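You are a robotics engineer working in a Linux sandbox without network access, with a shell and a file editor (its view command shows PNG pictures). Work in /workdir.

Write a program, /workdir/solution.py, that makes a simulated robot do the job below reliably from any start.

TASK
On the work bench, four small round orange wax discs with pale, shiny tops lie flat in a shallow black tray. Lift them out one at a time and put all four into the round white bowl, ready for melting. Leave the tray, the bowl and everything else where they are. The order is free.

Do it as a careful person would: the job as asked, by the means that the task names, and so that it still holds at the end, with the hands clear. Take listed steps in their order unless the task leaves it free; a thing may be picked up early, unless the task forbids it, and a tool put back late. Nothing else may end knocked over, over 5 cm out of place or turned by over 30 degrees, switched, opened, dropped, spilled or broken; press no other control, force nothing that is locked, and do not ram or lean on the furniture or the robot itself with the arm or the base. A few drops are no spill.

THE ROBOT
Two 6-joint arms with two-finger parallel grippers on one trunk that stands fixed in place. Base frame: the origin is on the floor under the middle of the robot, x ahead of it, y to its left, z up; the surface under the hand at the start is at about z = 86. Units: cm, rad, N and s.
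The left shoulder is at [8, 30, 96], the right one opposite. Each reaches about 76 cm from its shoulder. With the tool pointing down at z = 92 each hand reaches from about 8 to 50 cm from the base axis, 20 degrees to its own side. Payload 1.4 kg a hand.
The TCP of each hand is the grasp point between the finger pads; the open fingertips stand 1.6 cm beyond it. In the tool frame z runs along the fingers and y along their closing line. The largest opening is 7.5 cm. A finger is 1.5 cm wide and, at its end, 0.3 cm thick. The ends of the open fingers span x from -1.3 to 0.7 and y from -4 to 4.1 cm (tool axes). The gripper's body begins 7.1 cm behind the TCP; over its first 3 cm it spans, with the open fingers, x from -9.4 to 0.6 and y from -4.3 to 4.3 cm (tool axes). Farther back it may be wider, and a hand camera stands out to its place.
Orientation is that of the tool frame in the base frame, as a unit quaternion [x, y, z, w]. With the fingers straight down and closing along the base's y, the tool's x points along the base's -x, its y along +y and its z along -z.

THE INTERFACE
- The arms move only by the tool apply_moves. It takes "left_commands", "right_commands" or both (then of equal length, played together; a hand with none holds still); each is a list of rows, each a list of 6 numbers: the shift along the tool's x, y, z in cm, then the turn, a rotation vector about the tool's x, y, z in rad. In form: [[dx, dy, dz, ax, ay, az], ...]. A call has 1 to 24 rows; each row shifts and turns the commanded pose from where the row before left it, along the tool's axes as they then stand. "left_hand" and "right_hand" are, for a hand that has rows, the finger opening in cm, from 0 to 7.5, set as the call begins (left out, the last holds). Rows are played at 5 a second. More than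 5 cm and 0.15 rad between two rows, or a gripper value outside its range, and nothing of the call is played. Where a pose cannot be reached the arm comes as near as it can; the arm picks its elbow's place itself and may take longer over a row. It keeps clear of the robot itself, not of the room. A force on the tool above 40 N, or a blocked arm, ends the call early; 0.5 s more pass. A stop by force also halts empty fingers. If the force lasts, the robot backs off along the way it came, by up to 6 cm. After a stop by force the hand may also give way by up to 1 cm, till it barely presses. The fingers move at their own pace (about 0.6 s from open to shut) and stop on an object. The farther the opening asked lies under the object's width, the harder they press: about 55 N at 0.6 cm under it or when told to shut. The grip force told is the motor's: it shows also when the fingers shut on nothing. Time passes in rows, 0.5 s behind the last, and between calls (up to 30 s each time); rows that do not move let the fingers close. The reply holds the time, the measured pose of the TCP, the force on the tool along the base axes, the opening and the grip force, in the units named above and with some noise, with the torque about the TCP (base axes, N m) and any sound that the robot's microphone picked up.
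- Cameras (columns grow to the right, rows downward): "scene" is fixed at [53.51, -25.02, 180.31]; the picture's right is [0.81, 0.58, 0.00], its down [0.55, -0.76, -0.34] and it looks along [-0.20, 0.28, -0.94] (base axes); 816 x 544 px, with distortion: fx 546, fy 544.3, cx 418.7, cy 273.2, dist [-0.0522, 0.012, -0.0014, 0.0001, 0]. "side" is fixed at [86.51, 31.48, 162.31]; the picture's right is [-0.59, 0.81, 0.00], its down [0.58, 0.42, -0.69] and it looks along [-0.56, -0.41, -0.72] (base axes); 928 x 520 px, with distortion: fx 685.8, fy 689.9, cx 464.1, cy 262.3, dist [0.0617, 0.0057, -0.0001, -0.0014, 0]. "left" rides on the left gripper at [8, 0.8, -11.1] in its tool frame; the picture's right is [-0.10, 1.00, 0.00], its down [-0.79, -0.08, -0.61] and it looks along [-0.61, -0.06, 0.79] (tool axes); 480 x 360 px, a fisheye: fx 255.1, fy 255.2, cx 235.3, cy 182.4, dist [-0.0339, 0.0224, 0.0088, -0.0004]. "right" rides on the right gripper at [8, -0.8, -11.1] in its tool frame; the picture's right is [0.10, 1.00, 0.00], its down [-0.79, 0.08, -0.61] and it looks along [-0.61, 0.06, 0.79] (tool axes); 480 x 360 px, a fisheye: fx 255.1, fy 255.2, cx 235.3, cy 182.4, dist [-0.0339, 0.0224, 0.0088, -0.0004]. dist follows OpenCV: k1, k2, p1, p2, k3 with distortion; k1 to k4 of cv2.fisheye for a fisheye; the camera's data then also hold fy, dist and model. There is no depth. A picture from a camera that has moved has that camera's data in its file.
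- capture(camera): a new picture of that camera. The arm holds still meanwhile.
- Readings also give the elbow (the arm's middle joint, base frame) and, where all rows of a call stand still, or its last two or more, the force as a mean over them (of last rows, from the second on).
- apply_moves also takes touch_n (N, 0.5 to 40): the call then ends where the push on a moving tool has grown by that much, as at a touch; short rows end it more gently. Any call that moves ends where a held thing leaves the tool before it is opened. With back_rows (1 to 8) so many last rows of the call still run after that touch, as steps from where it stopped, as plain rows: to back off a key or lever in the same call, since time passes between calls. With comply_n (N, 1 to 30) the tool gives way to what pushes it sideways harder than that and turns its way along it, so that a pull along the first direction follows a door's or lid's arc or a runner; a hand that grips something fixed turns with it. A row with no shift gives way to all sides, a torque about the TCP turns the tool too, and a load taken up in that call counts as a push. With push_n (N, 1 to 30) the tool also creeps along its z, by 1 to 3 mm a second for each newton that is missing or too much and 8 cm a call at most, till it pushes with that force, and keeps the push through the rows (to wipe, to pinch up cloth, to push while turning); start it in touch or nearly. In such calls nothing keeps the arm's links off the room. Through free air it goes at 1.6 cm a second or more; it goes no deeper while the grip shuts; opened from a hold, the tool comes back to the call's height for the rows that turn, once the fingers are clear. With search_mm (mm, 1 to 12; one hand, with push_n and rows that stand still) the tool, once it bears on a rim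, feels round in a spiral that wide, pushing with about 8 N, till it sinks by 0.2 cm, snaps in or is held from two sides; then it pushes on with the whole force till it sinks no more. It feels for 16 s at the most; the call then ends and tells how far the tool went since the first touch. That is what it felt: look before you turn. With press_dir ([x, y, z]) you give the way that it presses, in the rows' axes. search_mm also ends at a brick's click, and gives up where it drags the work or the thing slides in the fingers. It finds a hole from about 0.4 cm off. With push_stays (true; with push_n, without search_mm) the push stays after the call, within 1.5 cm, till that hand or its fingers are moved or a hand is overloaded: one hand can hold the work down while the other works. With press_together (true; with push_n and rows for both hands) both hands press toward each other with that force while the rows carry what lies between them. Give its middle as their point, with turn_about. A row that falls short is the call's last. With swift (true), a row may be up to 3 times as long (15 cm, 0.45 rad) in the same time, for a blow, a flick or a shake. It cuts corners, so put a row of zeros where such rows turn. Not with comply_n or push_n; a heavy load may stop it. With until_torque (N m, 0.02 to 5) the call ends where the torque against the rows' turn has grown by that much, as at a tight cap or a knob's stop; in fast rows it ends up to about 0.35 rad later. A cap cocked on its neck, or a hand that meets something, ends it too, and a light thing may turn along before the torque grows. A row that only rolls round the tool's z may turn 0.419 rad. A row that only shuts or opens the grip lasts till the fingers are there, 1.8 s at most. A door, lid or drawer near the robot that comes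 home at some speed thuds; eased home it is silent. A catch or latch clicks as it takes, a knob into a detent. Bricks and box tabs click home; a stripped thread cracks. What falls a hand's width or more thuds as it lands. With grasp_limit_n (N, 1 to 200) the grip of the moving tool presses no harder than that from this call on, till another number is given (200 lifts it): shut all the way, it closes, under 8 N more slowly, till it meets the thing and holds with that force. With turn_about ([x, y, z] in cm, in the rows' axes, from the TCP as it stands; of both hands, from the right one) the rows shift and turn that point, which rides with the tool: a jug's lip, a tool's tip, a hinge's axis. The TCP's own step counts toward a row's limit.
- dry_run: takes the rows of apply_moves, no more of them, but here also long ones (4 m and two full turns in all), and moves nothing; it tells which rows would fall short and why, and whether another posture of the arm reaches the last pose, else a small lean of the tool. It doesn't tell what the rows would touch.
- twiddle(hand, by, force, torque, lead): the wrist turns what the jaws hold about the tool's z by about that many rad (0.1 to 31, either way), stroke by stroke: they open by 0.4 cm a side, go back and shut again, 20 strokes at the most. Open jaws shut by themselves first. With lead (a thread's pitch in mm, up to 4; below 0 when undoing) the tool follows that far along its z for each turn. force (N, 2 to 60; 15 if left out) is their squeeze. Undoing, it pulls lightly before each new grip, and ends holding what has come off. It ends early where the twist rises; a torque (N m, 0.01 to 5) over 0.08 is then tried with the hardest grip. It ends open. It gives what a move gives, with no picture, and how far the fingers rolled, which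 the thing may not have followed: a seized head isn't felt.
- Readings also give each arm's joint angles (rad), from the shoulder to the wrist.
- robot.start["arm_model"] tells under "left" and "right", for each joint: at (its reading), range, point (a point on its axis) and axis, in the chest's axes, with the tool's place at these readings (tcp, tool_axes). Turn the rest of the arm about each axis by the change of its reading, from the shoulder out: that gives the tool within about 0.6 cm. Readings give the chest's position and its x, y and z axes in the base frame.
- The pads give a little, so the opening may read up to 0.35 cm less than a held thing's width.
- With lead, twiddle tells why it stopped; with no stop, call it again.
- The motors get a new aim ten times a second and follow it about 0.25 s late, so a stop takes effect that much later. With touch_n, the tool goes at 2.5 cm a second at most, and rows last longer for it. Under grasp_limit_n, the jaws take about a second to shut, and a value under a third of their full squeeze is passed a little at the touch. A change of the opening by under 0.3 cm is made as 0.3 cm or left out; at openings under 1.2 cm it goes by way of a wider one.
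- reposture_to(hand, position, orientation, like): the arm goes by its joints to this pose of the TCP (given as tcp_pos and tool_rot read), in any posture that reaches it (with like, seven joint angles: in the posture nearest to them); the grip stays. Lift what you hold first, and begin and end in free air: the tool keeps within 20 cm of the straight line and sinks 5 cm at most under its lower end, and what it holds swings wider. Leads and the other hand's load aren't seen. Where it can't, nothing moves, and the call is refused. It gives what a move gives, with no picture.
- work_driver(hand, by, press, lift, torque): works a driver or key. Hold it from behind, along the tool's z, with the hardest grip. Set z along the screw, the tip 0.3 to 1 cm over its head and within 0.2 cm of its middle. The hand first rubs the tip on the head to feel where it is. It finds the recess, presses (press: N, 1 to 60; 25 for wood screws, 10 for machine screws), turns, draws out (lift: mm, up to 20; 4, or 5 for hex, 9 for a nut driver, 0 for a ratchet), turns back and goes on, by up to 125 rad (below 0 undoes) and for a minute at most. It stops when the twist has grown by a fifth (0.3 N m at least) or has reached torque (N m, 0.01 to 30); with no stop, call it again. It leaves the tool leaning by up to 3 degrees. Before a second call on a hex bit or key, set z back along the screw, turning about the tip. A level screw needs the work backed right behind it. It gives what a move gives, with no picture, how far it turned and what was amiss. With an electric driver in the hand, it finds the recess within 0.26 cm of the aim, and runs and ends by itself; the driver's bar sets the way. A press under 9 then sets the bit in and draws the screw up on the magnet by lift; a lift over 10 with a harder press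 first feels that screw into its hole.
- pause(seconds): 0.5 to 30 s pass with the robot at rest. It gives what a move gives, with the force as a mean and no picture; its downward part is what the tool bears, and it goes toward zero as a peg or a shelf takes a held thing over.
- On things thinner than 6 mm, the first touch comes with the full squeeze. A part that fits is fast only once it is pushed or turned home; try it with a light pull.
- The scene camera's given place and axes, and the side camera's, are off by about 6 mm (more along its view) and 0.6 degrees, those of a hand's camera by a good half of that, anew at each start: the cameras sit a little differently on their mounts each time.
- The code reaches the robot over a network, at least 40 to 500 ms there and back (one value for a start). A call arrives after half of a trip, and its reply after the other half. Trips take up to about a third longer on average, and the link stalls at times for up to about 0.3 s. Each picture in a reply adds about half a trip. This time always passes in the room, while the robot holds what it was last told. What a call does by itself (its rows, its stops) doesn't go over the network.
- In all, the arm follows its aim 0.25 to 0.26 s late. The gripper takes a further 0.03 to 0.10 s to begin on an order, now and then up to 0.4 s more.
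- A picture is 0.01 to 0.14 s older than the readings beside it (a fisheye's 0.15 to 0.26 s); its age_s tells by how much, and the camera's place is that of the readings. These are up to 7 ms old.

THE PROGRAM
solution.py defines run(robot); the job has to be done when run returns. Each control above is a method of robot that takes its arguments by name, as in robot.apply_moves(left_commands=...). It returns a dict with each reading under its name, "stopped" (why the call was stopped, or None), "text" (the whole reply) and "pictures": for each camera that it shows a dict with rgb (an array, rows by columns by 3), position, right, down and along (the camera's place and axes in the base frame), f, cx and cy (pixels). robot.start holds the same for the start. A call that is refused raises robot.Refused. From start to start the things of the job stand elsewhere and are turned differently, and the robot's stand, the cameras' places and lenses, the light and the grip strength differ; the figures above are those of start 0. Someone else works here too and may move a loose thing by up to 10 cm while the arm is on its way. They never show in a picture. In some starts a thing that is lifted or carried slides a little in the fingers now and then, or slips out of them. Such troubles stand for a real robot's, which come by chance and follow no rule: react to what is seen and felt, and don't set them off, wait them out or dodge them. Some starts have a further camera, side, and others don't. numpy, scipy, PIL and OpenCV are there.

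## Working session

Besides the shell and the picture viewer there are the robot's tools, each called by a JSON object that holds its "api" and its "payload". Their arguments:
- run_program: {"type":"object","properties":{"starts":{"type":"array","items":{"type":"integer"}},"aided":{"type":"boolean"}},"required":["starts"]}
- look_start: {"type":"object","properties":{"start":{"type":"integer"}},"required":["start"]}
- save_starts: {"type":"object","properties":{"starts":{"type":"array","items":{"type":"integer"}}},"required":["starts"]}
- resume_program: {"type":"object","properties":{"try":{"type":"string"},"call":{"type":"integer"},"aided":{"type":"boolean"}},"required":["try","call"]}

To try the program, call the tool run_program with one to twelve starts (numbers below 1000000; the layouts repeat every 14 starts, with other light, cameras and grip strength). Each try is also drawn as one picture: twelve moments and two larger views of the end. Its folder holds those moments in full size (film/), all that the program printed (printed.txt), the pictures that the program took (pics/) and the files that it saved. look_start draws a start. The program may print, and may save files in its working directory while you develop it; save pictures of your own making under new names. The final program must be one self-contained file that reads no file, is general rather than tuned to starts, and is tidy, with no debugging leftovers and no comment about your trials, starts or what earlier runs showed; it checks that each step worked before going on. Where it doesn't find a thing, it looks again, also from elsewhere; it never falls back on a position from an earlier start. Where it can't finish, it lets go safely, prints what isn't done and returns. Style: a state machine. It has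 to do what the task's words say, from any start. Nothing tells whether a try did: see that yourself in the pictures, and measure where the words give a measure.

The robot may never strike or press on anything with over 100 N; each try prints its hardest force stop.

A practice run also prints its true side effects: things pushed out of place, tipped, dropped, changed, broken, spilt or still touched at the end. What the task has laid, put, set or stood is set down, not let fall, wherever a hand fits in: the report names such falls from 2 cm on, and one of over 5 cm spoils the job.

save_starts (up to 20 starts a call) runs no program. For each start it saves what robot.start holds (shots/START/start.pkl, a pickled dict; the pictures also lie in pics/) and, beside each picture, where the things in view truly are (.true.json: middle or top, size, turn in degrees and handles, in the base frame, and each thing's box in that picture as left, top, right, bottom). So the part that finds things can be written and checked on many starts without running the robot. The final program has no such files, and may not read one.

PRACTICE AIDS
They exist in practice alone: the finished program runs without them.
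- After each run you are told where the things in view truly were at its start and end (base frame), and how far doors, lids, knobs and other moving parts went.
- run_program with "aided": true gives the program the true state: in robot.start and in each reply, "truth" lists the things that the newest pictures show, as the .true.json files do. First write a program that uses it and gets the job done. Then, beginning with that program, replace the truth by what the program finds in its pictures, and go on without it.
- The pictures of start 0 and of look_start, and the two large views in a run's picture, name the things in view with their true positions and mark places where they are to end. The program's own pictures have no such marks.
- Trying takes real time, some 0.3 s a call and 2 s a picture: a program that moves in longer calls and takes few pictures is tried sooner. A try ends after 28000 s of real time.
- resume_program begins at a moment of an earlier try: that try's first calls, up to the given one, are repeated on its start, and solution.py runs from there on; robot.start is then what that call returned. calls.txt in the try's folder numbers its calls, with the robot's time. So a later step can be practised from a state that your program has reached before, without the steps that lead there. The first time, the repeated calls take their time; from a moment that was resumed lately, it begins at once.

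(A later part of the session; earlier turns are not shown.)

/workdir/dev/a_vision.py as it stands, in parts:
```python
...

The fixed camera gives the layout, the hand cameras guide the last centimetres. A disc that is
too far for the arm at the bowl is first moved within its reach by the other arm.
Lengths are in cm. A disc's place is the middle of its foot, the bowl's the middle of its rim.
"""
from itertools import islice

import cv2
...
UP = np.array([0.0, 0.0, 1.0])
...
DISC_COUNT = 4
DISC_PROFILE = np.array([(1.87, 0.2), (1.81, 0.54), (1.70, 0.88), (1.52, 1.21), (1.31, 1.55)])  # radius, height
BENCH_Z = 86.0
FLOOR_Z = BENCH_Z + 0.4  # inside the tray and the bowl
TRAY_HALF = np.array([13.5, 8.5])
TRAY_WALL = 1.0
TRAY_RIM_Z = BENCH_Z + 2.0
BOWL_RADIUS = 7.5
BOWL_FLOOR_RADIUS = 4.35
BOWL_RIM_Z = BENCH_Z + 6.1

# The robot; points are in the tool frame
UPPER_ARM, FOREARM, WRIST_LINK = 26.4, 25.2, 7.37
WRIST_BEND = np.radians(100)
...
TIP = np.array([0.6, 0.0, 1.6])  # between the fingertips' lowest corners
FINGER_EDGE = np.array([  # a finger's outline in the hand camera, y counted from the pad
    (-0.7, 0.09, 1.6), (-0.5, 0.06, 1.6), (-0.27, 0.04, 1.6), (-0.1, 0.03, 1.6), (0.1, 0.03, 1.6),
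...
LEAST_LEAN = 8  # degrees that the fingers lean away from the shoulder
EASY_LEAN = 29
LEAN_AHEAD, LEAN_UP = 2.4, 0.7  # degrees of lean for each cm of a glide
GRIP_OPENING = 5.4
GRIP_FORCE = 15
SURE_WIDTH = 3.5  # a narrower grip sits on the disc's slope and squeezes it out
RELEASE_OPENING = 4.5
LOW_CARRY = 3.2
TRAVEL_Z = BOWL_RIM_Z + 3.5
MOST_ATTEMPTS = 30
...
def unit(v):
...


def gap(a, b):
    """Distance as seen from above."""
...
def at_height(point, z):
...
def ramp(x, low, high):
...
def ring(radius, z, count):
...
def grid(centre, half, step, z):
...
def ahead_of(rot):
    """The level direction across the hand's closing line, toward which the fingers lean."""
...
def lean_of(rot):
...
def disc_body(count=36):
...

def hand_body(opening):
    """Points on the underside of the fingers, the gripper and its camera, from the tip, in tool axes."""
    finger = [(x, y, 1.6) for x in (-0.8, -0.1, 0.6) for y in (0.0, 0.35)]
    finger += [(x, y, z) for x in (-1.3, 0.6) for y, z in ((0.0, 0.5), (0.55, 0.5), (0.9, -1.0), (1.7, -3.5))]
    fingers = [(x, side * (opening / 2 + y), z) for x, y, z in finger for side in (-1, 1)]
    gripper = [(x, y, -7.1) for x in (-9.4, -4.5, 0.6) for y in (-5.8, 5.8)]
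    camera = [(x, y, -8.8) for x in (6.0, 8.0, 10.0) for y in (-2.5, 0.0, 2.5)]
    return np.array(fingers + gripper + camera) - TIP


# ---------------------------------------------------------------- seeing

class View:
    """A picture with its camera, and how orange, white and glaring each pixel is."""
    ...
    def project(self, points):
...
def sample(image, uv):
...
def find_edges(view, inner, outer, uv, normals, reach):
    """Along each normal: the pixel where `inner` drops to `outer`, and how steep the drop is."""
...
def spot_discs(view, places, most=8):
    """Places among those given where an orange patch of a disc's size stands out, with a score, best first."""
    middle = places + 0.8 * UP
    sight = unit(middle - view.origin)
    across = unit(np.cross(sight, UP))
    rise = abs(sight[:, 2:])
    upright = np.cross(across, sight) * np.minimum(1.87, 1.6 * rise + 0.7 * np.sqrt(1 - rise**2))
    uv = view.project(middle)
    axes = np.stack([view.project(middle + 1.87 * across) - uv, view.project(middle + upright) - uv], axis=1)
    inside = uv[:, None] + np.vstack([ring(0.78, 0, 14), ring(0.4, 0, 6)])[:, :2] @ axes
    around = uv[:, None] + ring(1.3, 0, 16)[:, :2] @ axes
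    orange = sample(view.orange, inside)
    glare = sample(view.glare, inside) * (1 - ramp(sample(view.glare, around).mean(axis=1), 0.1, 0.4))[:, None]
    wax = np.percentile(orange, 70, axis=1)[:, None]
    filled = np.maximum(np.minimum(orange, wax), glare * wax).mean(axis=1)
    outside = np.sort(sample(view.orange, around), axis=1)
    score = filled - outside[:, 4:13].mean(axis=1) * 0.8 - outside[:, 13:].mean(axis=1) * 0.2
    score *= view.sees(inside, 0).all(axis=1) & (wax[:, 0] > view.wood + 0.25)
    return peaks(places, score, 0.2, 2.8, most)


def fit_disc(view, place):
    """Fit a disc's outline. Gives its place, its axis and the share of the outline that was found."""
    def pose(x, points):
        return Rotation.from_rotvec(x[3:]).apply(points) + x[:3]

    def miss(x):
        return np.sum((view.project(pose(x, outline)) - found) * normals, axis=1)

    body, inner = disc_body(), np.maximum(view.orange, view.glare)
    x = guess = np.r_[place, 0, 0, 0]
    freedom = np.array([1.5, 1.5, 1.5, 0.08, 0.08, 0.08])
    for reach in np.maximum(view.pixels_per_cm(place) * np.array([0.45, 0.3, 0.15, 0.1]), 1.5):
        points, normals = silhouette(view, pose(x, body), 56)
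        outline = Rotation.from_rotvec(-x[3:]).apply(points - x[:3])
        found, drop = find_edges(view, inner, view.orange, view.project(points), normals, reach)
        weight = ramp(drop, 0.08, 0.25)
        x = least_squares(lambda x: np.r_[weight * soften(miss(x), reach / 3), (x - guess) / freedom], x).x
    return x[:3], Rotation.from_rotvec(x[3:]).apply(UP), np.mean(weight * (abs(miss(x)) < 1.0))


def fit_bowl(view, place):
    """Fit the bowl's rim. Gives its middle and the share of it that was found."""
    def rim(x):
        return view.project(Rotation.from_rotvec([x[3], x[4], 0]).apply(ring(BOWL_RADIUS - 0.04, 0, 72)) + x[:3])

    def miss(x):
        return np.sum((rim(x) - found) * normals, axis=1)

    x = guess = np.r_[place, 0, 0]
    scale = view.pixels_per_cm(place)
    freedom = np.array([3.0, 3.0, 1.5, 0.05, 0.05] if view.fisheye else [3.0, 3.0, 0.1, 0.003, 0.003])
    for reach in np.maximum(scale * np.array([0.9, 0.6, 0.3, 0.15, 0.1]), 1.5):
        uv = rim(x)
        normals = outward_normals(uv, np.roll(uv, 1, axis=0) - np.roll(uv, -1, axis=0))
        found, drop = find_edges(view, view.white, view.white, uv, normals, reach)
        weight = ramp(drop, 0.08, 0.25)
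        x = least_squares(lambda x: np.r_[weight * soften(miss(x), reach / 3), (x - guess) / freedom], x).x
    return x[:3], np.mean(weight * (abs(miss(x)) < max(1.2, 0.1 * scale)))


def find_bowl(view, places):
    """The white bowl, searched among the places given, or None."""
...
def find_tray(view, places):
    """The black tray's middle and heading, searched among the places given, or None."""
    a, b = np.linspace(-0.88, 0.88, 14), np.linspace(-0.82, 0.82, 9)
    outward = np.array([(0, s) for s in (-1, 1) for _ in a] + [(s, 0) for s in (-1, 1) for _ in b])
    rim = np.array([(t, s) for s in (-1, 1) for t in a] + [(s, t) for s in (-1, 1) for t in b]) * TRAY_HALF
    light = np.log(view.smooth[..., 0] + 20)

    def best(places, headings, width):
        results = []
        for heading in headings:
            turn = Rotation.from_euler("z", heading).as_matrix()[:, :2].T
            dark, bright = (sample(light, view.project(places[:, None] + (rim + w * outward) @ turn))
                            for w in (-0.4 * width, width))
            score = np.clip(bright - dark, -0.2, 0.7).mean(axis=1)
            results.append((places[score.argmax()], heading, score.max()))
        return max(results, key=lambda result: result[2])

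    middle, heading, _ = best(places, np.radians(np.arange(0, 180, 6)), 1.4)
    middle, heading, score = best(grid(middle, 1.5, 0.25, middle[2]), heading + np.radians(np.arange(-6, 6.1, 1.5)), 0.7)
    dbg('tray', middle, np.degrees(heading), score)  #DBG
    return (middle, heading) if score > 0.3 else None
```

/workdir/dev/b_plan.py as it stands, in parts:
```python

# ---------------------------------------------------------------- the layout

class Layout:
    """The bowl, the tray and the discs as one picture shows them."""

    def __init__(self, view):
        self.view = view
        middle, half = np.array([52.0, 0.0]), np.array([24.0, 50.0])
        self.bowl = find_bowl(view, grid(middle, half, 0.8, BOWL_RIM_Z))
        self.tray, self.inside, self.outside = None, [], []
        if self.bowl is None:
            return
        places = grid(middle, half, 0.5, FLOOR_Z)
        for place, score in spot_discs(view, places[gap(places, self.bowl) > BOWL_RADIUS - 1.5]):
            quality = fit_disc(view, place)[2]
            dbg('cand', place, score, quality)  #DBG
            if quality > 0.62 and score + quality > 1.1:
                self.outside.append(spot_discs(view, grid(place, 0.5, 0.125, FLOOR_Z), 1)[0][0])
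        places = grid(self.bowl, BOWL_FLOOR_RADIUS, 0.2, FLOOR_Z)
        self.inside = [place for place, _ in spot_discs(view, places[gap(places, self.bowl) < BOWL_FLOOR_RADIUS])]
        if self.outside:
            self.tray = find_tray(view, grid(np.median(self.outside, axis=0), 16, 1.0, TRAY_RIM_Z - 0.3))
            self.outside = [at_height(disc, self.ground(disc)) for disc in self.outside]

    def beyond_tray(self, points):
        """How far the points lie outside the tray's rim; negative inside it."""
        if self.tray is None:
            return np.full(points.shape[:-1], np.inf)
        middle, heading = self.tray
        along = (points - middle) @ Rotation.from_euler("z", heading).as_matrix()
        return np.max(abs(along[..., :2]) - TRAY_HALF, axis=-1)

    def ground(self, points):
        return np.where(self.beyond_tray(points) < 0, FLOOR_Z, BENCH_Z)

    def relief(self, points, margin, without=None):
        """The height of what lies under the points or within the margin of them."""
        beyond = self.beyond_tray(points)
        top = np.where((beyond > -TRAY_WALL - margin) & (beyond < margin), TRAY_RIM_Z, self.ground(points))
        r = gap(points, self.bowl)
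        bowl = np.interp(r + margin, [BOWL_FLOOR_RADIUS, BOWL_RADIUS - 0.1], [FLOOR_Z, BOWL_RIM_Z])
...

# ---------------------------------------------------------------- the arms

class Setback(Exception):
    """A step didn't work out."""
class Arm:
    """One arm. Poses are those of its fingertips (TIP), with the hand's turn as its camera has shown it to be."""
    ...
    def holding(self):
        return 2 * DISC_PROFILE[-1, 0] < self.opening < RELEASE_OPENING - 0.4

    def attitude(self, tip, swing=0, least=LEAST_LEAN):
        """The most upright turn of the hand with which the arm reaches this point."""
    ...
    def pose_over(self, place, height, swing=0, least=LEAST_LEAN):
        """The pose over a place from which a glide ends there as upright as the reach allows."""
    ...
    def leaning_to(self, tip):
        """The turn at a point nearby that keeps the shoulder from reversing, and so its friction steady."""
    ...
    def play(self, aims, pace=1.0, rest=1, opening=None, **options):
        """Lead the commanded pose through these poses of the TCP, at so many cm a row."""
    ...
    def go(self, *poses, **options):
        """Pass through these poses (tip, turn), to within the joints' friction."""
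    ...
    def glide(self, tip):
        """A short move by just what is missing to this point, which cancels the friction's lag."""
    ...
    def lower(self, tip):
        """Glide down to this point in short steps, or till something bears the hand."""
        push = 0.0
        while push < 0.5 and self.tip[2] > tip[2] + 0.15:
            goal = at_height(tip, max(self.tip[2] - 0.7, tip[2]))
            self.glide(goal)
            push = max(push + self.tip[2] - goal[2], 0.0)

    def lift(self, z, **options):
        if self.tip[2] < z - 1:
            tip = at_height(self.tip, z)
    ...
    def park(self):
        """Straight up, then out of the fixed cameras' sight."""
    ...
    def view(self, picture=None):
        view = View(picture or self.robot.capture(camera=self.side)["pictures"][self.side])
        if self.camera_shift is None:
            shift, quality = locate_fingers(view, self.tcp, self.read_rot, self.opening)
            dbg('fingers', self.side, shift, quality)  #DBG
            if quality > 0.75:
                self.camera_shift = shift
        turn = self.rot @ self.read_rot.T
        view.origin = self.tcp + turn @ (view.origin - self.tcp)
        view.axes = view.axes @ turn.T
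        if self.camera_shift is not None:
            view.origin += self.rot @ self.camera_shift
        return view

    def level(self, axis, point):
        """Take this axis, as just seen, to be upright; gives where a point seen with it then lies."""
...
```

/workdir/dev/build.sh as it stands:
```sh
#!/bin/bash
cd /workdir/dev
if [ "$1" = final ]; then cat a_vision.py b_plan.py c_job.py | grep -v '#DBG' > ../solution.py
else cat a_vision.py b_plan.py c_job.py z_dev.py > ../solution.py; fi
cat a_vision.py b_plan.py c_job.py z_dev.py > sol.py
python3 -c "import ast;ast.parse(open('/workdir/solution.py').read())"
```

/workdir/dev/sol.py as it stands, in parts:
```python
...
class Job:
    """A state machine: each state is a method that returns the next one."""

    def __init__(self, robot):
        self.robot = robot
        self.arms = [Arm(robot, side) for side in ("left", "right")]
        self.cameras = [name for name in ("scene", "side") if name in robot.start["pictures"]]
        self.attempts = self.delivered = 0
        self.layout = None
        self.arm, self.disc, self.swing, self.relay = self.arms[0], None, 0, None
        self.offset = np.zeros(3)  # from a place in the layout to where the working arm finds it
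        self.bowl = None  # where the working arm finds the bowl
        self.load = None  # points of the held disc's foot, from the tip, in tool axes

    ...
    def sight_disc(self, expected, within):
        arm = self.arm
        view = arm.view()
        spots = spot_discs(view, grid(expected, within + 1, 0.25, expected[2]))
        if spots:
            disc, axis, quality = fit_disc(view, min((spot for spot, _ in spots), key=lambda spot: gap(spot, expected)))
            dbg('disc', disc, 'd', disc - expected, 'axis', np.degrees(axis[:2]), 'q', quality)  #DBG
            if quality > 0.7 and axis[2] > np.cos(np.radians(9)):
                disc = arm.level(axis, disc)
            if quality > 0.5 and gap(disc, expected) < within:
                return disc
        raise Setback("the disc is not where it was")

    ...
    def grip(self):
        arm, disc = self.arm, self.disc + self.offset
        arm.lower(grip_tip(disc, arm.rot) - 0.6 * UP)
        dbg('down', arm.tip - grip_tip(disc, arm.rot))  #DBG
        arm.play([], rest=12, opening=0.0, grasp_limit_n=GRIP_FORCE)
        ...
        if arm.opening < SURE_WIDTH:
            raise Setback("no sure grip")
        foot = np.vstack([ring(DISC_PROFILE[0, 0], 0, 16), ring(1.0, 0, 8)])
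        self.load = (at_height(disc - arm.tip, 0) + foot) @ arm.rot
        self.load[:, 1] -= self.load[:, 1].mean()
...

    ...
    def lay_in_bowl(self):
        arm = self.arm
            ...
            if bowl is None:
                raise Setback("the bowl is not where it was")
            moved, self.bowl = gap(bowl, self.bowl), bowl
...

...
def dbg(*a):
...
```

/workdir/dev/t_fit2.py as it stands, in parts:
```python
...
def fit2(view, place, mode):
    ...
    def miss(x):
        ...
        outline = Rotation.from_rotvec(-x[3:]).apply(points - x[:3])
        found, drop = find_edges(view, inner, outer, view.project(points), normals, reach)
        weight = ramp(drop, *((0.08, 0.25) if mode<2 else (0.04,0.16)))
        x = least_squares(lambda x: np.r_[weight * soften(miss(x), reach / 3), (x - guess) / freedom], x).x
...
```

View /workdir/dev/m0.png

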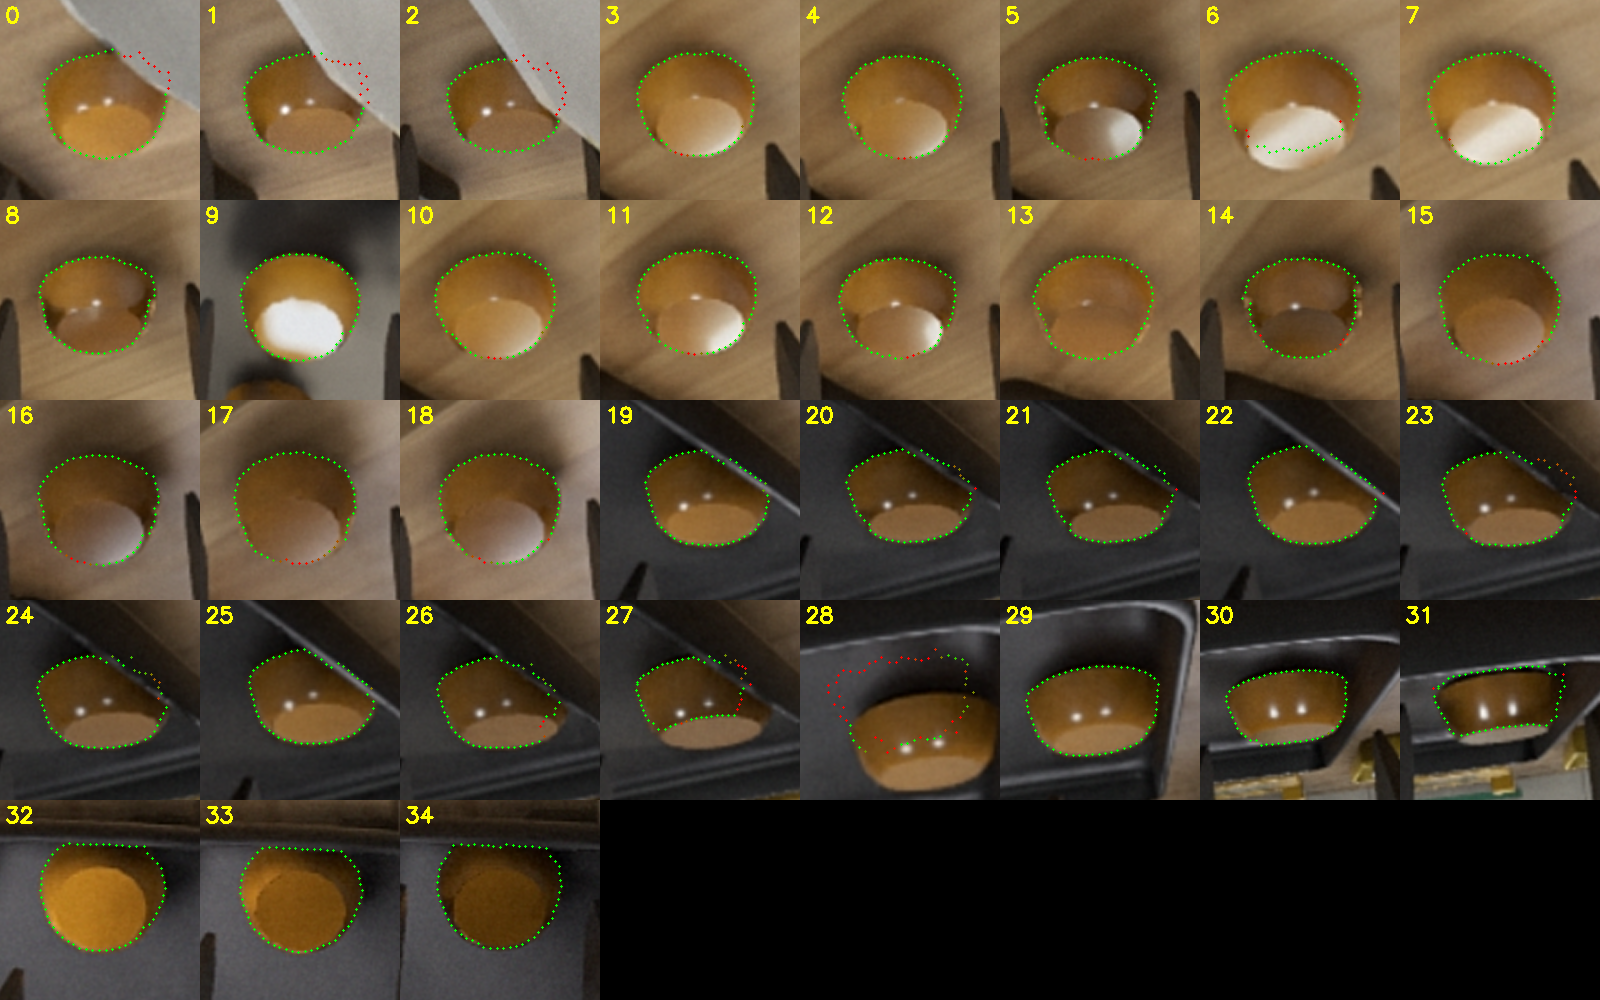

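```bash
cd /workdir/dev && cp a_vision.py old/a_vision_2.py && cp b_plan.py old/b_plan_2.py && cp c_job.py old/c_job_2.py && python3 - <<'EOF'
a=open('a_vision.py').read()
def rep(s,x,y):
    assert s.count(x)==1,(s.count(x),x)
    return s.replace(x,y)
a=rep(a,'''The fixed camera gives the layout, the hand cameras guide the last centimetres. A disc that is
too far for the arm at the bowl is first moved within its reach by the other arm.
''','''The fixed camera gives the layout, the hand cameras guide the last centimetres. A disc that is
too far for the arm at the bowl is first moved within its reach by the other arm. One that lies
against a wall is first shoved clear with a fingertip.
''')
a=rep(a,'''from itertools import islice
''','''from collections import namedtuple
from itertools import chain, islice, product
''')
a=rep(a,'''DISC_PROFILE = np.array([(1.87, 0.2),''','''DISC_RADIUS = 1.87
DISC_PROFILE = np.array([(DISC_RADIUS, 0.2),''')
a=rep(a,"TRAY_WALL = 1.0","TRAY_WALL = 0.35")
a=rep(a,'''BOWL_RIM_Z = BENCH_Z + 6.1
''','''BOWL_RIM_Z = BENCH_Z + 6.1
BOWL_DEPTH = BOWL_RIM_Z - FLOOR_Z
WORK_MIDDLE, WORK_HALF = np.array([52.0, 0.0]), np.array([24.0, 50.0])  # the part of the bench that is searched
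''')
a=rep(a,'''FINGER_EDGE = np.array([''','''CAMERA = np.array([8.0, 0.0, -11.1])
FINGER_EDGE = np.array([''')
a=rep(a,'''GRIP_OPENING = 5.4
GRIP_FORCE = 15
SURE_WIDTH = 3.5  # a narrower grip sits on the disc's slope and squeezes it out
RELEASE_OPENING = 4.5
LOW_CARRY = 3.2
''','''OPENING = 4.6
GRIP_FORCE = 15
SURE_WIDTH = (3.5, 3.85)  # a narrower grip sits on the disc's slope, a wider one holds something else too
SHOVE_HEIGHT, SHOVE_LENGTH = 0.5, 3.6
LOW_CARRY = 4.2
''')
i=a.index('def hand_body'); j=a.index('# ---------------------------------------------------------------- seeing')
a=a[:i]+'''def hand_body():
    """Points on the open fingers, between their tips and under the gripper and its camera; from the tip, in tool axes."""
    back = np.r_[np.arange(0, 3, 0.4), 4.0, 5.1]
    width, thickness = np.interp(back, [0, 1.1], [-0.8, -1.3]), np.interp(back, [0, 2.6, 5.1], [0.33, 0.9, 1.7])
    fingers = [(x, side * (OPENING / 2 + y), TIP[2] - b) for b, w, t in zip(back, width, thickness)
               for x in (w, (w + TIP[0]) / 2, TIP[0]) for y in (0, t) for side in (-1, 1)]
    between = [(TIP[0], y, TIP[2]) for y in np.linspace(-OPENING / 2, OPENING / 2, 12)]
    gripper = [(x, y, -7.1) for x in (-9.4, -4.5, 0.6) for y in (-5.8, 5.8)]
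    camera = [(x, y, -8.8) for x in (6.0, 8.0, 10.0) for y in (-2.5, 0.0, 2.5)]
    return np.array(fingers + between + gripper + camera) - TIP


HAND = hand_body()


'''+a[j:]
a=rep(a,'''np.cross(across, sight) * np.minimum(1.87, 1.6''','''np.cross(across, sight) * np.minimum(DISC_RADIUS, 1.6''')
a=rep(a,'''view.project(middle + 1.87 * across)''','''view.project(middle + DISC_RADIUS * across)''')
a=rep(a,'''    body, inner = disc_body(), np.maximum(view.orange, view.glare)
''','''    outer = abs(view.orange - np.median(sample(view.orange, view.project(place + ring(3.2, 0, 24)))))
    body, inner = disc_body(), np.maximum(outer, view.glare)
''')
a=rep(a,'''find_edges(view, inner, view.orange, view.project(points), normals, reach)
        weight = ramp(drop, 0.08, 0.25)''','''find_edges(view, inner, outer, view.project(points), normals, reach)
        weight = ramp(drop, 0.06, 0.2)''')
a=rep(a,'''def fit_bowl(view, place):''','''def find_disc(view, expected, within):
    """The best fit of the disc that is nearest to the expected place, or None."""
    spots = spot_discs(view, grid(expected, within + 1, 0.25, expected[2]))
    if not spots:
        return None
    spot = min((spot for spot, _ in spots), key=lambda spot: gap(spot, expected))
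    sight = unit(spot + 0.8 * UP - view.origin)
    guesses = [spot + depth * sight + 0.4 * beyond * unit(sight * [1, 1, 0]) for depth in (-3, -1.5, 0, 1.5) for beyond in (0, 1)]
    place, axis, quality = max((fit_disc(view, guess) for guess in [expected] + guesses), key=lambda fit: fit[2])
    dbg('disc', place, 'd', place - expected, 'axis', np.degrees(axis[:2]), 'q', quality)  #DBG
    on_sight = place + sight * (expected[2] - place[2]) / sight[2]
    return (place, axis, quality) if quality > 0.5 and min(gap(place, expected), gap(on_sight, expected)) < within else None


def fit_bowl(view, place):''')
open('a_vision.py','w').write(a)

b=open('b_plan.py').read()
j=b.index('# ---------------------------------------------------------------- the arms')
b='''

# ---------------------------------------------------------------- the layout

class Layout:
    """The bowl, the tray and the discs as one picture shows them. The bowl and tray given stand in if it doesn't."""

    def __init__(self, view, bowl=None, tray=None):
        self.view = view
        found = find_bowl(view, grid(WORK_MIDDLE, WORK_HALF, 0.8, BOWL_RIM_Z))
        self.bowl, self.tray = bowl if found is None else found, tray
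        self.inside, self.outside = [], []
        if self.bowl is None:
            return
        places = grid(WORK_MIDDLE, WORK_HALF, 0.5, FLOOR_Z)
        for place, score in spot_discs(view, places[gap(places, self.bowl) > BOWL_RADIUS - 1.5]):
            quality = fit_disc(view, place)[2]
            dbg('cand', place, score, quality)  #DBG
            if quality > 0.62 and score + quality > 1.1:
                self.outside.append(spot_discs(view, grid(place, 0.5, 0.125, FLOOR_Z), 1)[0][0])
        places = grid(self.bowl, BOWL_FLOOR_RADIUS, 0.2, FLOOR_Z)
        self.inside = [place for place, _ in spot_discs(view, places[gap(places, self.bowl) < BOWL_FLOOR_RADIUS])]
        if self.outside:
            self.tray = find_tray(view, grid(np.median(self.outside, axis=0), 16, 1.0, TRAY_RIM_Z - 0.3)) or tray
            self.outside = [self.settle(disc) for disc in self.outside]

    def settle(self, disc):
        """The disc put on its ground, and out of the tray's wall if it seems to be a little way in."""
        if self.beyond_tray(disc) < 0:
            middle, turn = self.tray
            along, room = (disc - middle) @ turn, np.r_[TRAY_HALF - TRAY_WALL - DISC_RADIUS, np.inf]
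            disc = disc + turn @ np.clip(np.clip(along, -room, room) - along, -0.5, 0.5)
        return at_height(disc, self.ground(disc))

    def beyond_tray(self, points):
        """How far the points lie outside the tray's rim; negative inside it."""
        if self.tray is None:
            return np.full(points.shape[:-1], np.inf)
        middle, turn = self.tray
        return np.max(abs(((points - middle) @ turn)[..., :2]) - TRAY_HALF, axis=-1)

    def ground(self, points):
        return np.where(self.beyond_tray(points) < 0, FLOOR_Z, BENCH_Z)

    def room(self, points, without=None):
        """How far the points are from the tray's wall, the bowl and the discs."""
        wall = abs(self.beyond_tray(points) + TRAY_WALL / 2) - TRAY_WALL / 2
        discs = [gap(points, disc) - DISC_RADIUS for disc in self.outside if disc is not without]
        return np.min([wall, gap(points, self.bowl) - BOWL_RADIUS] + discs, axis=0)

    def relief(self, points, margin, without=None):
        """The height of what lies under the points or within the margin of them."""
        beyond = self.beyond_tray(points)
        top = np.where((beyond > -TRAY_WALL - margin) & (beyond < margin), TRAY_RIM_Z, self.ground(points))
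        r = gap(points, self.bowl)
        bowl = np.interp(r + margin, [BOWL_FLOOR_RADIUS, BOWL_RADIUS - 0.1], [FLOOR_Z, BOWL_RIM_Z])
        top = np.where(r < BOWL_RADIUS + margin, bowl, top)
        for disc in self.inside + self.outside:
            if disc is not without:
                height = np.interp(gap(points, disc) - margin, *DISC_PROFILE[::-1].T, right=-np.inf)
                top = np.maximum(top, disc[2] + height)
        return top

    def overlap(self, points, margin, without=None):
        """How much higher the points would have to be to clear everything by the margin."""
        return max(np.max(self.relief(points, margin, without) - points[..., 2]), 0.0)

    def is_bare_bench(self, place):
        """Whether there is only wood, tray or bowl round this place: no other thing and no edge."""
        points = place + np.vstack([ring(radius, 0, 24) for radius in (1.5, 3.0, 5.0, 7.0)])
        wooden = abs(sample(self.view.orange, self.view.project(points)) - self.view.wood) < 0.25
        return np.all(wooden | (self.beyond_tray(points) < 1.5) | (gap(points, self.bowl) < BOWL_RADIUS + 3))


# ---------------------------------------------------------------- planning

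# A way to take on a disc. The hand comes down `aside` of it, then grips it or moves by `shove`.
# `relay` is the plan for setting it down for the other arm. Costs count as degrees of lean.
Plan = namedtuple("Plan", "cost arm place swing aside shove relay", defaults=(np.zeros(3), None, None))


def cheapest(plans):
    return min(plans, key=lambda plan: plan.cost)


def grip_tip(disc, rot):
    """Where the tip goes so that the pads meet the disc's foot at its widest."""
    return disc - max(0.7 - 0.012 * lean_of(rot), 0.2) * ahead_of(rot)


def hindrance(layout, tips, rot, place, disc, slack=0.0):
    """The cost of what is in the way of the hand at these tips, or of its camera's sight of the place."""
    hand = tips[:, None] + HAND @ rot.T
    cost = sum(weight * layout.overlap(hand, margin + slack, disc) for margin, weight in ((0.05, 25), (0.25, 8), (0.5, 3)))
    foot, camera = place + ring(DISC_RADIUS, 0.4, 8), tips[0] + UP + rot @ (CAMERA - TIP)
    return cost + 4 * layout.overlap(np.linspace(foot, np.broadcast_to(camera, foot.shape), 30), 0.1, disc)


def plan_grip(arm, layout, disc, place=None, slack=0.0):
    """The best way for the arm to straddle the disc where it lies, or at another place."""
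    place, plans = disc if place is None else place, []
    for swing in (0, 15, -15, 30, -30, 45, -45, 60, -60, 80, -80):
        rot = arm.attitude(place + 4 * UP, swing)
        cost = hindrance(layout, grip_tip(place, rot)[None], rot, place, disc, slack)
        plans.append(Plan(cost + lean_of(rot) + 0.1 * abs(swing), arm, place, swing))
        if swing == 0 and cost < 0.5:
            break
    return cheapest(plans)


def plan_shove(arm, layout, disc):
    """The best way for the arm to push the disc into the open with the pad of one finger."""
    plans = [Plan(np.inf, arm, disc, 0)]
    steps = np.linspace(0, SHOVE_LENGTH, 10)[:, None]
    for swing in (0, 15, -15, 30, -30, 45, -45, 60, -60):
        rot = arm.attitude(disc + 4 * UP, swing)
        for side, slant in product((-1, 1), np.radians([0, 15, -15, 30, -30])):
            way = -side * np.cos(slant) * rot[:, 1] + np.sin(slant) * ahead_of(rot)
            room = layout.room(disc + steps * way, disc)
            if room.min() < min(room[0], DISC_RADIUS) - 0.05 or room[-1] < room[0] + 0.7:
                continue
            for distance, risk in ((2.2, 0), (1.95, 3), (1.7, 8)):
                aside = -distance * way - side * OPENING / 2 * rot[:, 1]
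                tips = grip_tip(disc + aside, rot) + SHOVE_HEIGHT * UP + steps * way
                cost = hindrance(layout, tips, rot, disc, disc) + risk + 5 * max(4.0 - room[-1], 0)
                plans.append(Plan(cost + lean_of(rot) + 0.1 * abs(swing), arm, disc, swing, aside, SHOVE_LENGTH * way))
    return cheapest(plans)


def plan_relay(helper, placer, layout, disc):
    """Where the helper best sets the disc down for the placer: in the tray if that is easy, else on the bare bench."""
    middle = (disc + layout.bowl) / 2
    places = grid(middle, [14, 18], 0.5, BENCH_Z)
    places[:, 2] = layout.ground(places)
    places = places[(layout.room(places, disc) > 3.6) & (gap(places, layout.bowl) > BOWL_RADIUS + 6)]
    reach = np.maximum(gap(places, placer.pivot), gap(places, helper.pivot))
    places = places[np.argsort(np.maximum(reach, 47) + 0.02 * gap(places, middle))]
    in_tray = iter(places[places[:, 2] > BENCH_Z])
    on_bench = filter(layout.is_bare_bench, places[places[:, 2] == BENCH_Z])
    best = Plan(np.inf, helper, disc, 0)
    for candidates in (in_tray, on_bench):
        for place in islice(candidates, 40):
            laying, taking = (plan_grip(arm, layout, disc, place, 0.4) for arm in (helper, placer))
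            best = cheapest([best, laying._replace(cost=max(laying.cost, taking.cost))])
        if best.cost <= EASY_LEAN + 2:
            break
    return best


def plan_in_bowl(layout, load, rot):
    """The tip's place, from the bowl's middle, at which the held disc gets lowest, out of the way of the next."""
    body = np.vstack([HAND, load]) @ rot.T
    spots = grid(layout.bowl, 2.6, 0.2, 0.0)
    tips = at_height(-load.mean(axis=0) @ rot.T, 0) + spots
    heights = np.max(layout.relief(tips[:, None] + body, 0.3) - body[:, 2], axis=1)
    apart = np.min([np.full(len(spots), 4.0)] + [gap(spots, disc) for disc in layout.inside], axis=0)
    ahead = (spots - layout.bowl) @ ahead_of(rot)
    k = np.argmin(heights - 0.2 * apart - 0.1 * gap(spots, layout.bowl) - 0.02 * ahead)
    return at_height(tips[k], heights[k]) - layout.bowl


'''+b[j:]
b=rep(b,'''self.opening < RELEASE_OPENING - 0.4''','''self.opening < OPENING - 0.4''')
b=rep(b,'''        """Glide down to this point in short steps, or till something bears the hand."""''','''        """Glide down to this point in short steps, or till something bears the hand; then ease the push."""''')
b=rep(b,'''            push = max(push + self.tip[2] - goal[2], 0.0)
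''','''            push = max(push + self.tip[2] - goal[2], 0.0)
        if push >= 0.5:
            self.play([(self.aim[0] + (push - 0.1) * UP, self.aim[1])])
''')
open('b_plan.py','w').write(b)
a=open('a_vision.py').read()
a=rep(a,'''    """The black tray's middle and heading, searched''','''    """The black tray's middle and turn, searched''')
a=rep(a,'''    return (middle, heading) if score > 0.3 else None''','''    return (middle, Rotation.from_euler("z", heading).as_matrix()) if score > 0.3 else None''')
open('a_vision.py','w').write(a)
EOF
cat > c_job.py <<'EOF'


# ---------------------------------------------------------------- the job

class Job:
    """A state machine: each state is a method that returns the next one."""

    def __init__(self, robot):
        self.robot = robot
        self.arms = [Arm(robot, side) for side in ("left", "right")]
        self.cameras = [name for name in ("scene", "side") if name in robot.start["pictures"]]
        self.attempts = self.in_bowl = 0
        self.failed = []  # plans that came to nothing
        self.layout = self.plan = None
        self.arm = self.arms[0]  # the one at work
        self.offset = np.zeros(3)  # from a place in the layout to where that arm finds it
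        self.bowl = None  # where that arm finds the bowl
        self.load = None  # points of the held disc's foot, from the tip, in tool axes
        self.grip_lean = 0.0

    def run(self):
        state, mishaps = self.prepare, 0
        while state:
            dbg('STATE', state.__name__)  #DBG
            try:
                state = state()
            except (Setback, self.robot.Refused) as setback:
                print(f"Setback in {state.__name__}: {setback}")
                mishaps += 1
                if self.plan and self.load is None:
                    self.failed.append(self.plan)
                if mishaps > 2 * MOST_ATTEMPTS:
                    state = self.report
                elif self.load is not None and self.arm.holding and state != self.put_back:
                    state = self.put_back
                else:
                    state = self.withdraw

    # States

    def prepare(self):
        """See where the fingers are in the hand cameras."""
        for arm in self.arms:
            arm.view(self.robot.start["pictures"][arm.side])
        return self.withdraw

    def survey(self):
        """Count the discs; look from further places till one is found outside the bowl or all are inside."""
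        bowl, tray = None, self.layout and self.layout.tray
        for view in chain(self.views(), self.views()):
            layout = Layout(view, bowl, tray)
            dbg('survey', view.origin, layout.bowl, 'out', np.array(layout.outside), 'in', np.array(layout.inside))  #DBG
            bowl = layout.bowl
            self.in_bowl = min(max(self.in_bowl, len(layout.inside)), max(DISC_COUNT - len(layout.outside), 0))
            if layout.outside:
                self.layout = layout
                return self.choose if self.attempts < MOST_ATTEMPTS else self.report
            if layout.inside and self.in_bowl == DISC_COUNT:
                break
        return self.report

    def choose(self):
        """Settle which disc comes next, and whether it goes to the bowl, to the other arm or into the open."""
        layout = self.layout
        placer, helper = sorted(self.arms, key=lambda arm: gap(arm.pivot, layout.bowl))
        disc = min(layout.outside, key=lambda disc: gap(disc, placer.pivot) + 4 * len(self.failed_at(disc)))
        plan = self.weighed(plan_grip(placer, layout, disc))
        if plan.cost > EASY_LEAN:
            fetch, relay = plan_grip(helper, layout, disc), plan_relay(helper, placer, layout, disc)
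            plans = [fetch._replace(cost=max(fetch.cost, relay.cost) + 3, relay=relay)]
            if layout.room(disc, disc) < 3.6:
                shoves = [plan_shove(arm, layout, disc) for arm in self.arms]
                plans += [shove._replace(cost=shove.cost + 6) for shove in shoves]
            dbg('costs', plan.cost, fetch.cost, relay.cost, *[other.cost for other in plans[1:]])  #DBG
            plan = cheapest([plan] + [self.weighed(other) for other in plans])
        dbg('choose', plan.arm.side, disc, plan.cost, plan.swing, 'room', layout.room(disc, disc), '' if plan.shove is None else 'shove', '' if plan.shove is None else plan.shove, plan.relay.place if plan.relay else '')  #DBG
        self.plan, self.arm = plan, plan.arm
        self.attempts += 1
        return self.approach

    def approach(self):
        """Bring the fingers down round the disc, looking at it on the way."""
        arm, plan = self.arm, self.plan
        disc = plan.place
        arm.go(arm.pose_over(disc + plan.aside, TRAVEL_Z - disc[2], plan.swing), pace=3.5, opening=OPENING)
        for height, within in ((4.6, 3.5), (2.4, 1.5)):
            arm.glide(grip_tip(disc + plan.aside, arm.rot) + height * UP)
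            disc = self.sight_disc(disc, within)
        if plan.shove is None:
            arm.lower(grip_tip(disc, arm.rot) + 0.8 * UP)
            disc = self.sight_disc(disc, 1.2)
        self.offset = disc - plan.place
        return self.grip if plan.shove is None else self.shove

    def shove(self):
        arm, plan = self.arm, self.plan
        tip = grip_tip(plan.place + self.offset + plan.aside, arm.rot) + SHOVE_HEIGHT * UP
        arm.glide(tip + 1.6 * UP)
        arm.lower(tip)
        dbg('down', arm.tip - tip)  #DBG
        if arm.tip[2] > tip[2] + 0.55:
            raise Setback("the finger doesn't get in beside the disc")
        for share in (0.33, 0.67, 1.0):
            arm.glide(tip + share * plan.shove)
        return self.withdraw

    def grip(self):
        """The disc tapers, so the fingers shut with their tips on the ground."""
        arm, disc = self.arm, self.plan.place + self.offset
        if arm.tip[2] < disc[2] + 1.3:
            arm.lower(grip_tip(disc, arm.rot) - 0.6 * UP)
        dbg('down', arm.tip - grip_tip(disc, arm.rot))  #DBG
        if arm.tip[2] > disc[2] + 0.7:
            raise Setback("the fingers don't get down beside the disc")
        arm.play([], rest=12, opening=0.0, grasp_limit_n=GRIP_FORCE)
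        dbg('GRIP', arm.side, 'tilt', lean_of(arm.rot), 'rel', (disc - arm.tip) @ np.array([ahead_of(arm.rot), arm.rot[:, 1], UP]).T, 'roll', np.degrees(arm.rot[2, 1]), 'w', arm.opening)  #DBG
        if not SURE_WIDTH[0] < arm.opening < SURE_WIDTH[1]:
            raise Setback("no sure grip")
        foot = np.vstack([ring(DISC_RADIUS, 0, 16), ring(1.0, 0, 8)])
        self.load = (at_height(disc - arm.tip, 0) + foot) @ arm.rot
        self.load[:, 1] -= self.load[:, 1].mean()
        self.grip_lean = lean_of(arm.rot)
        return self.relay if self.plan.relay else self.carry

    def relay(self):
        self.set_down(self.plan.relay)
        return self.withdraw

    def put_back(self):
        self.set_down(self.plan)
        return self.withdraw

    def carry(self):
        """Stay low as far as the bowl, then rise over its rim."""
        arm = self.arm
        bowl = self.bowl_from_afar()
        self.bowl = self.layout.bowl + self.offset if bowl is None else bowl
        low = arm.tip[2] + LOW_CARRY
        arm.lift(low, pace=0.8)
        above, rot = self.pose_over_bowl()
        away, far = unit((arm.tip - above) * [1, 1, 0]), gap(arm.tip, above)
        way = at_height(above + min(far, 15) * away, low), above + min(far, 13) * away
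        arm.go(*[(tip, arm.attitude(tip, least=lean_of(rot))) for tip in way], (above, rot), pace=2.0, rest=2)
        return self.line_up

    def line_up(self):
        """Hover over the disc's place in the bowl, till two looks agree on where the bowl is."""
        arm, lined_up = self.arm, False
        for _ in range(6):
            bowl = find_bowl(arm.view(), grid(self.bowl, 12, 0.8, self.bowl[2]))
            if bowl is None:
                bowl, lined_up = self.bowl_from_afar(), False
            if bowl is None:
                break
            moved, self.bowl = gap(bowl, self.bowl), bowl
            if lined_up and moved < 0.8:
                return self.lay_in_bowl
            lined_up = moved < 2.5
            if lined_up:
                arm.glide(at_height(self.tip_in_bowl(), bowl[2] + 1.3))
            else:
                arm.go(self.pose_over_bowl(), pace=2.0, rest=2)
        raise Setback("the bowl is not where it was")

    def lay_in_bowl(self):
        arm, tip = self.arm, self.tip_in_bowl()
        dbg('spot', tip - self.bowl + BOWL_DEPTH * UP, lean_of(arm.leaning_to(tip)))  #DBG
        arm.glide(tip + 2.2 * UP)
        arm.lower(tip + 0.1 * UP)
        dbg('down', arm.tip - tip)  #DBG
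        if arm.tip[2] > self.bowl[2] - 1.5:
            raise Setback("the hand doesn't get down into the bowl")
        self.in_bowl += 1
        return self.withdraw

    def withdraw(self):
        """Let go, and clear the fixed cameras' sight."""
        self.plan = self.load = None
        if self.arm.opening < OPENING - 0.3:
            self.arm.play([], rest=4, opening=OPENING)
        for arm in self.arms:
            arm.park()
        return self.survey

    def report(self):
        if self.in_bowl == DISC_COUNT:
            print("Done: all discs are in the bowl.")
        else:
            print(f"Not done: {DISC_COUNT - self.in_bowl} of the {DISC_COUNT} discs are not known to be in the bowl.")
        print('attempts', self.attempts)  #DBG

    # Steps that the states use

    def fixed_view(self, camera):
        return View(self.robot.capture(camera=camera)["pictures"][camera])

    def views(self):
        """Pictures of the bench: by the fixed cameras, then by each hand held over it."""
        yield from map(self.fixed_view, self.cameras)
        for arm in self.arms:
            views = []
            for y in (0.7, 0.1):
                tip = np.array([WORK_MIDDLE[0] - 10, y * arm.pivot[1], TRAVEL_Z + 6])
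                arm.go((tip, arm.attitude(tip)), pace=3.5, rest=2)
                views.append(arm.view())
            arm.park()
            yield from views

    def failed_at(self, disc):
        return [plan for plan in self.failed if gap(plan.place, disc) < 2]

    def weighed(self, plan):
        """The plan, dearer for each time that the like of it has failed."""
        alike = [other for other in self.failed_at(plan.place) if other.arm is plan.arm and (other.shove is None) == (plan.shove is None)]
        return plan._replace(cost=plan.cost + 5 * len(alike))

    def sight_disc(self, expected, within):
        found = find_disc(self.arm.view(), expected, within)
        if found is None:
            raise Setback("the disc is not where it was")
        disc, axis, quality = found
        return self.arm.level(axis, disc) if quality > 0.75 and axis[2] > np.cos(np.radians(9)) else disc

    def bowl_from_afar(self):
        for camera in self.cameras:
            bowl = find_bowl(self.fixed_view(camera), grid(self.layout.bowl, 12, 0.8, BOWL_RIM_Z))
            if bowl is not None:
                return bowl + self.offset
        return None

    def pose_over_bowl(self):
        return self.arm.pose_over(self.bowl - BOWL_DEPTH * UP, BOWL_DEPTH + 3, least=min(self.grip_lean, 14))

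    def tip_in_bowl(self):
        tip = self.bowl - BOWL_DEPTH * UP
        for _ in range(2):
            tip = self.bowl + plan_in_bowl(self.layout, self.load, self.arm.leaning_to(tip))
        return tip

    def set_down(self, plan):
        """Lower the held disc onto the plan's place."""
        arm, place = self.arm, plan.place + self.offset
        least = max(LEAST_LEAN, self.grip_lean - 8)
        load = self.load @ arm.attitude(place + 4 * UP, plan.swing, least).T
        tip = place - at_height(load.mean(axis=0), load[:, 2].min())
        over_bowl = gap(arm.tip, self.layout.bowl) < BOWL_RADIUS + 4
        height = TRAVEL_Z - tip[2] if over_bowl else LOW_CARRY
        arm.lift(tip[2] + height, pace=0.8)
        arm.go(arm.pose_over(tip, height, plan.swing, least), pace=2.0)
        arm.glide(tip + 1.5 * UP)
        arm.lower(tip + 0.1 * UP)
        dbg('down', arm.tip - tip)  #DBG


def run(robot):
    Job(robot).run()
EOF
cat > t_plan.py <<'EOF'
from sol import *
import sol,pickle,time,sys
np.set_printoptions(precision=2,suppress=True,linewidth=200)
for s in range(14):
    st=pickle.load(open(f'../shots/{s}/start.pkl','rb'))
    class Rb: start=st
    j=Job(Rb()); t=time.time()
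    j.layout=L=Layout(View(st['pictures']['scene'])); t1=time.time()-t
    out=[];tm=0
    while L.outside:
        t=time.time(); j.choose(); p=j.plan; tm=max(tm,time.time()-t)
        rest=[d for d in L.outside if d is not p.place]
        if p.shove is not None:
            out.append('S'); L.outside=rest+[p.place+p.shove]
        elif p.relay:
            out.append('R%d s%d>(%.0f,%.0f,%s)s%d'%(p.cost,p.swing,*(p.relay.place-L.tray[0])[:2],'bench' if p.relay.place[2]<86.2 else 'tray',p.relay.swing))
            L.outside=rest+[p.relay.place]
        else:
            out.append('L%d s%d'%(p.cost,p.swing)); L.outside=rest
        if len(out)>10: break
    print(s,L.tray[0][:2],round(t1,1),round(tm,1),*out,sep='  ')
EOF
./build.sh && python3 t_plan.py
```

```text
0  [ 51.94 -16.94]  1.6  0.3  R30 s0>(-4,9,tray)s0  L26 s0  R30 s0>(-4,9,tray)s0  L26 s0  R30 s0>(-4,9,tray)s0  L26 s0  R30 s0>(-4,9,tray)s15  L26 s0
1  [ 53.44 -14.88]  1.3  0.2  R29 s0>(-4,9,tray)s0  L26 s0  R29 s0>(-4,9,tray)s0  L26 s0  R29 s0>(-4,9,tray)s0  L26 s0  R29 s0>(-4,9,tray)s0  L26 s0
2  [ 57.88 -19.12]  0.7  0.3  R23 s0>(-8,19,bench)s0  L20 s0  R31 s0>(-8,19,bench)s0  L20 s0  R23 s0>(-8,19,bench)s0  L20 s0  R27 s0>(-8,19,bench)s0  L20 s0
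3  [ 48.81 -11.62]  1.1  0.2  L22 s0  R19 s0>(-4,9,tray)s15  L14 s0  R17 s0>(-4,9,tray)s0  L14 s0  R17 s0>(-4,9,tray)s0  L14 s0
4  [ 48.31 -11.31]  1.0  0.2  L21 s0  R18 s0>(-4,9,tray)s0  L13 s0  R16 s0>(-4,9,tray)s0  L13 s0  R16 s0>(-4,9,tray)s0  L13 s0
5  [49.25 -5.44]  1.3  0.1  L14 s0  L24 s0  L28 s0  R17 s0>(-5,6,tray)s0  L11 s0
6  [ 52.19 -13.5 ]  1.2  0.1  R25 s0>(-4,9,tray)s0  L22 s0  R25 s0>(-4,9,tray)s0  L22 s0  R25 s0>(-4,9,tray)s0  L22 s0  R25 s0>(-4,9,tray)s0  L22 s0
7  [ 51.81 -11.81]  1.3  0.2  L27 s0  R25 s0>(-4,9,tray)s0  L20 s0  R22 s0>(-4,9,tray)s0  L19 s0  R23 s0>(-4,9,tray)s0  L20 s0
8  [ 53.19 -12.25]  1.1  0.2  R25 s0>(-4,9,tray)s0  L22 s0  R27 s0>(-4,9,tray)s0  L22 s0  R25 s0>(-4,9,tray)s0  L22 s0  R25 s0>(-4,9,tray)s0  L22 s0
9  [ 47.56 -13.  ]  1.1  0.1  L22 s0  R17 s0>(-4,9,tray)s0  L14 s0  R17 s0>(-4,9,tray)s0  L14 s0  R17 s0>(-4,9,tray)s0  L14 s0
10  [42.56 -8.56]  1.0  0.1  L8 s0  L17 s0  L23 s0  R10 s0>(-1,9,tray)s0  L7 s0
11  [ 48.69 -11.69]  1.1  0.1  L22 s0  R19 s0>(-5,9,tray)s0  L14 s0  R17 s0>(-4,9,tray)s0  L14 s0  R17 s0>(-4,9,tray)s0  L14 s0
12  [ 57.38 -12.06]  1.1  0.1  R32 s0>(-4,9,tray)s0  L29 s0  R36 s0>(-4,9,tray)s0  L29 s0  R32 s0>(-4,9,tray)s0  L29 s0  R32 s0>(-4,9,tray)s0  L29 s0
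13  [43.   -6.25]  0.8  0.0  L7 s0  L15 s0  L21 s0  R10 s0>(-2,6,tray)s0  L7 s0
```

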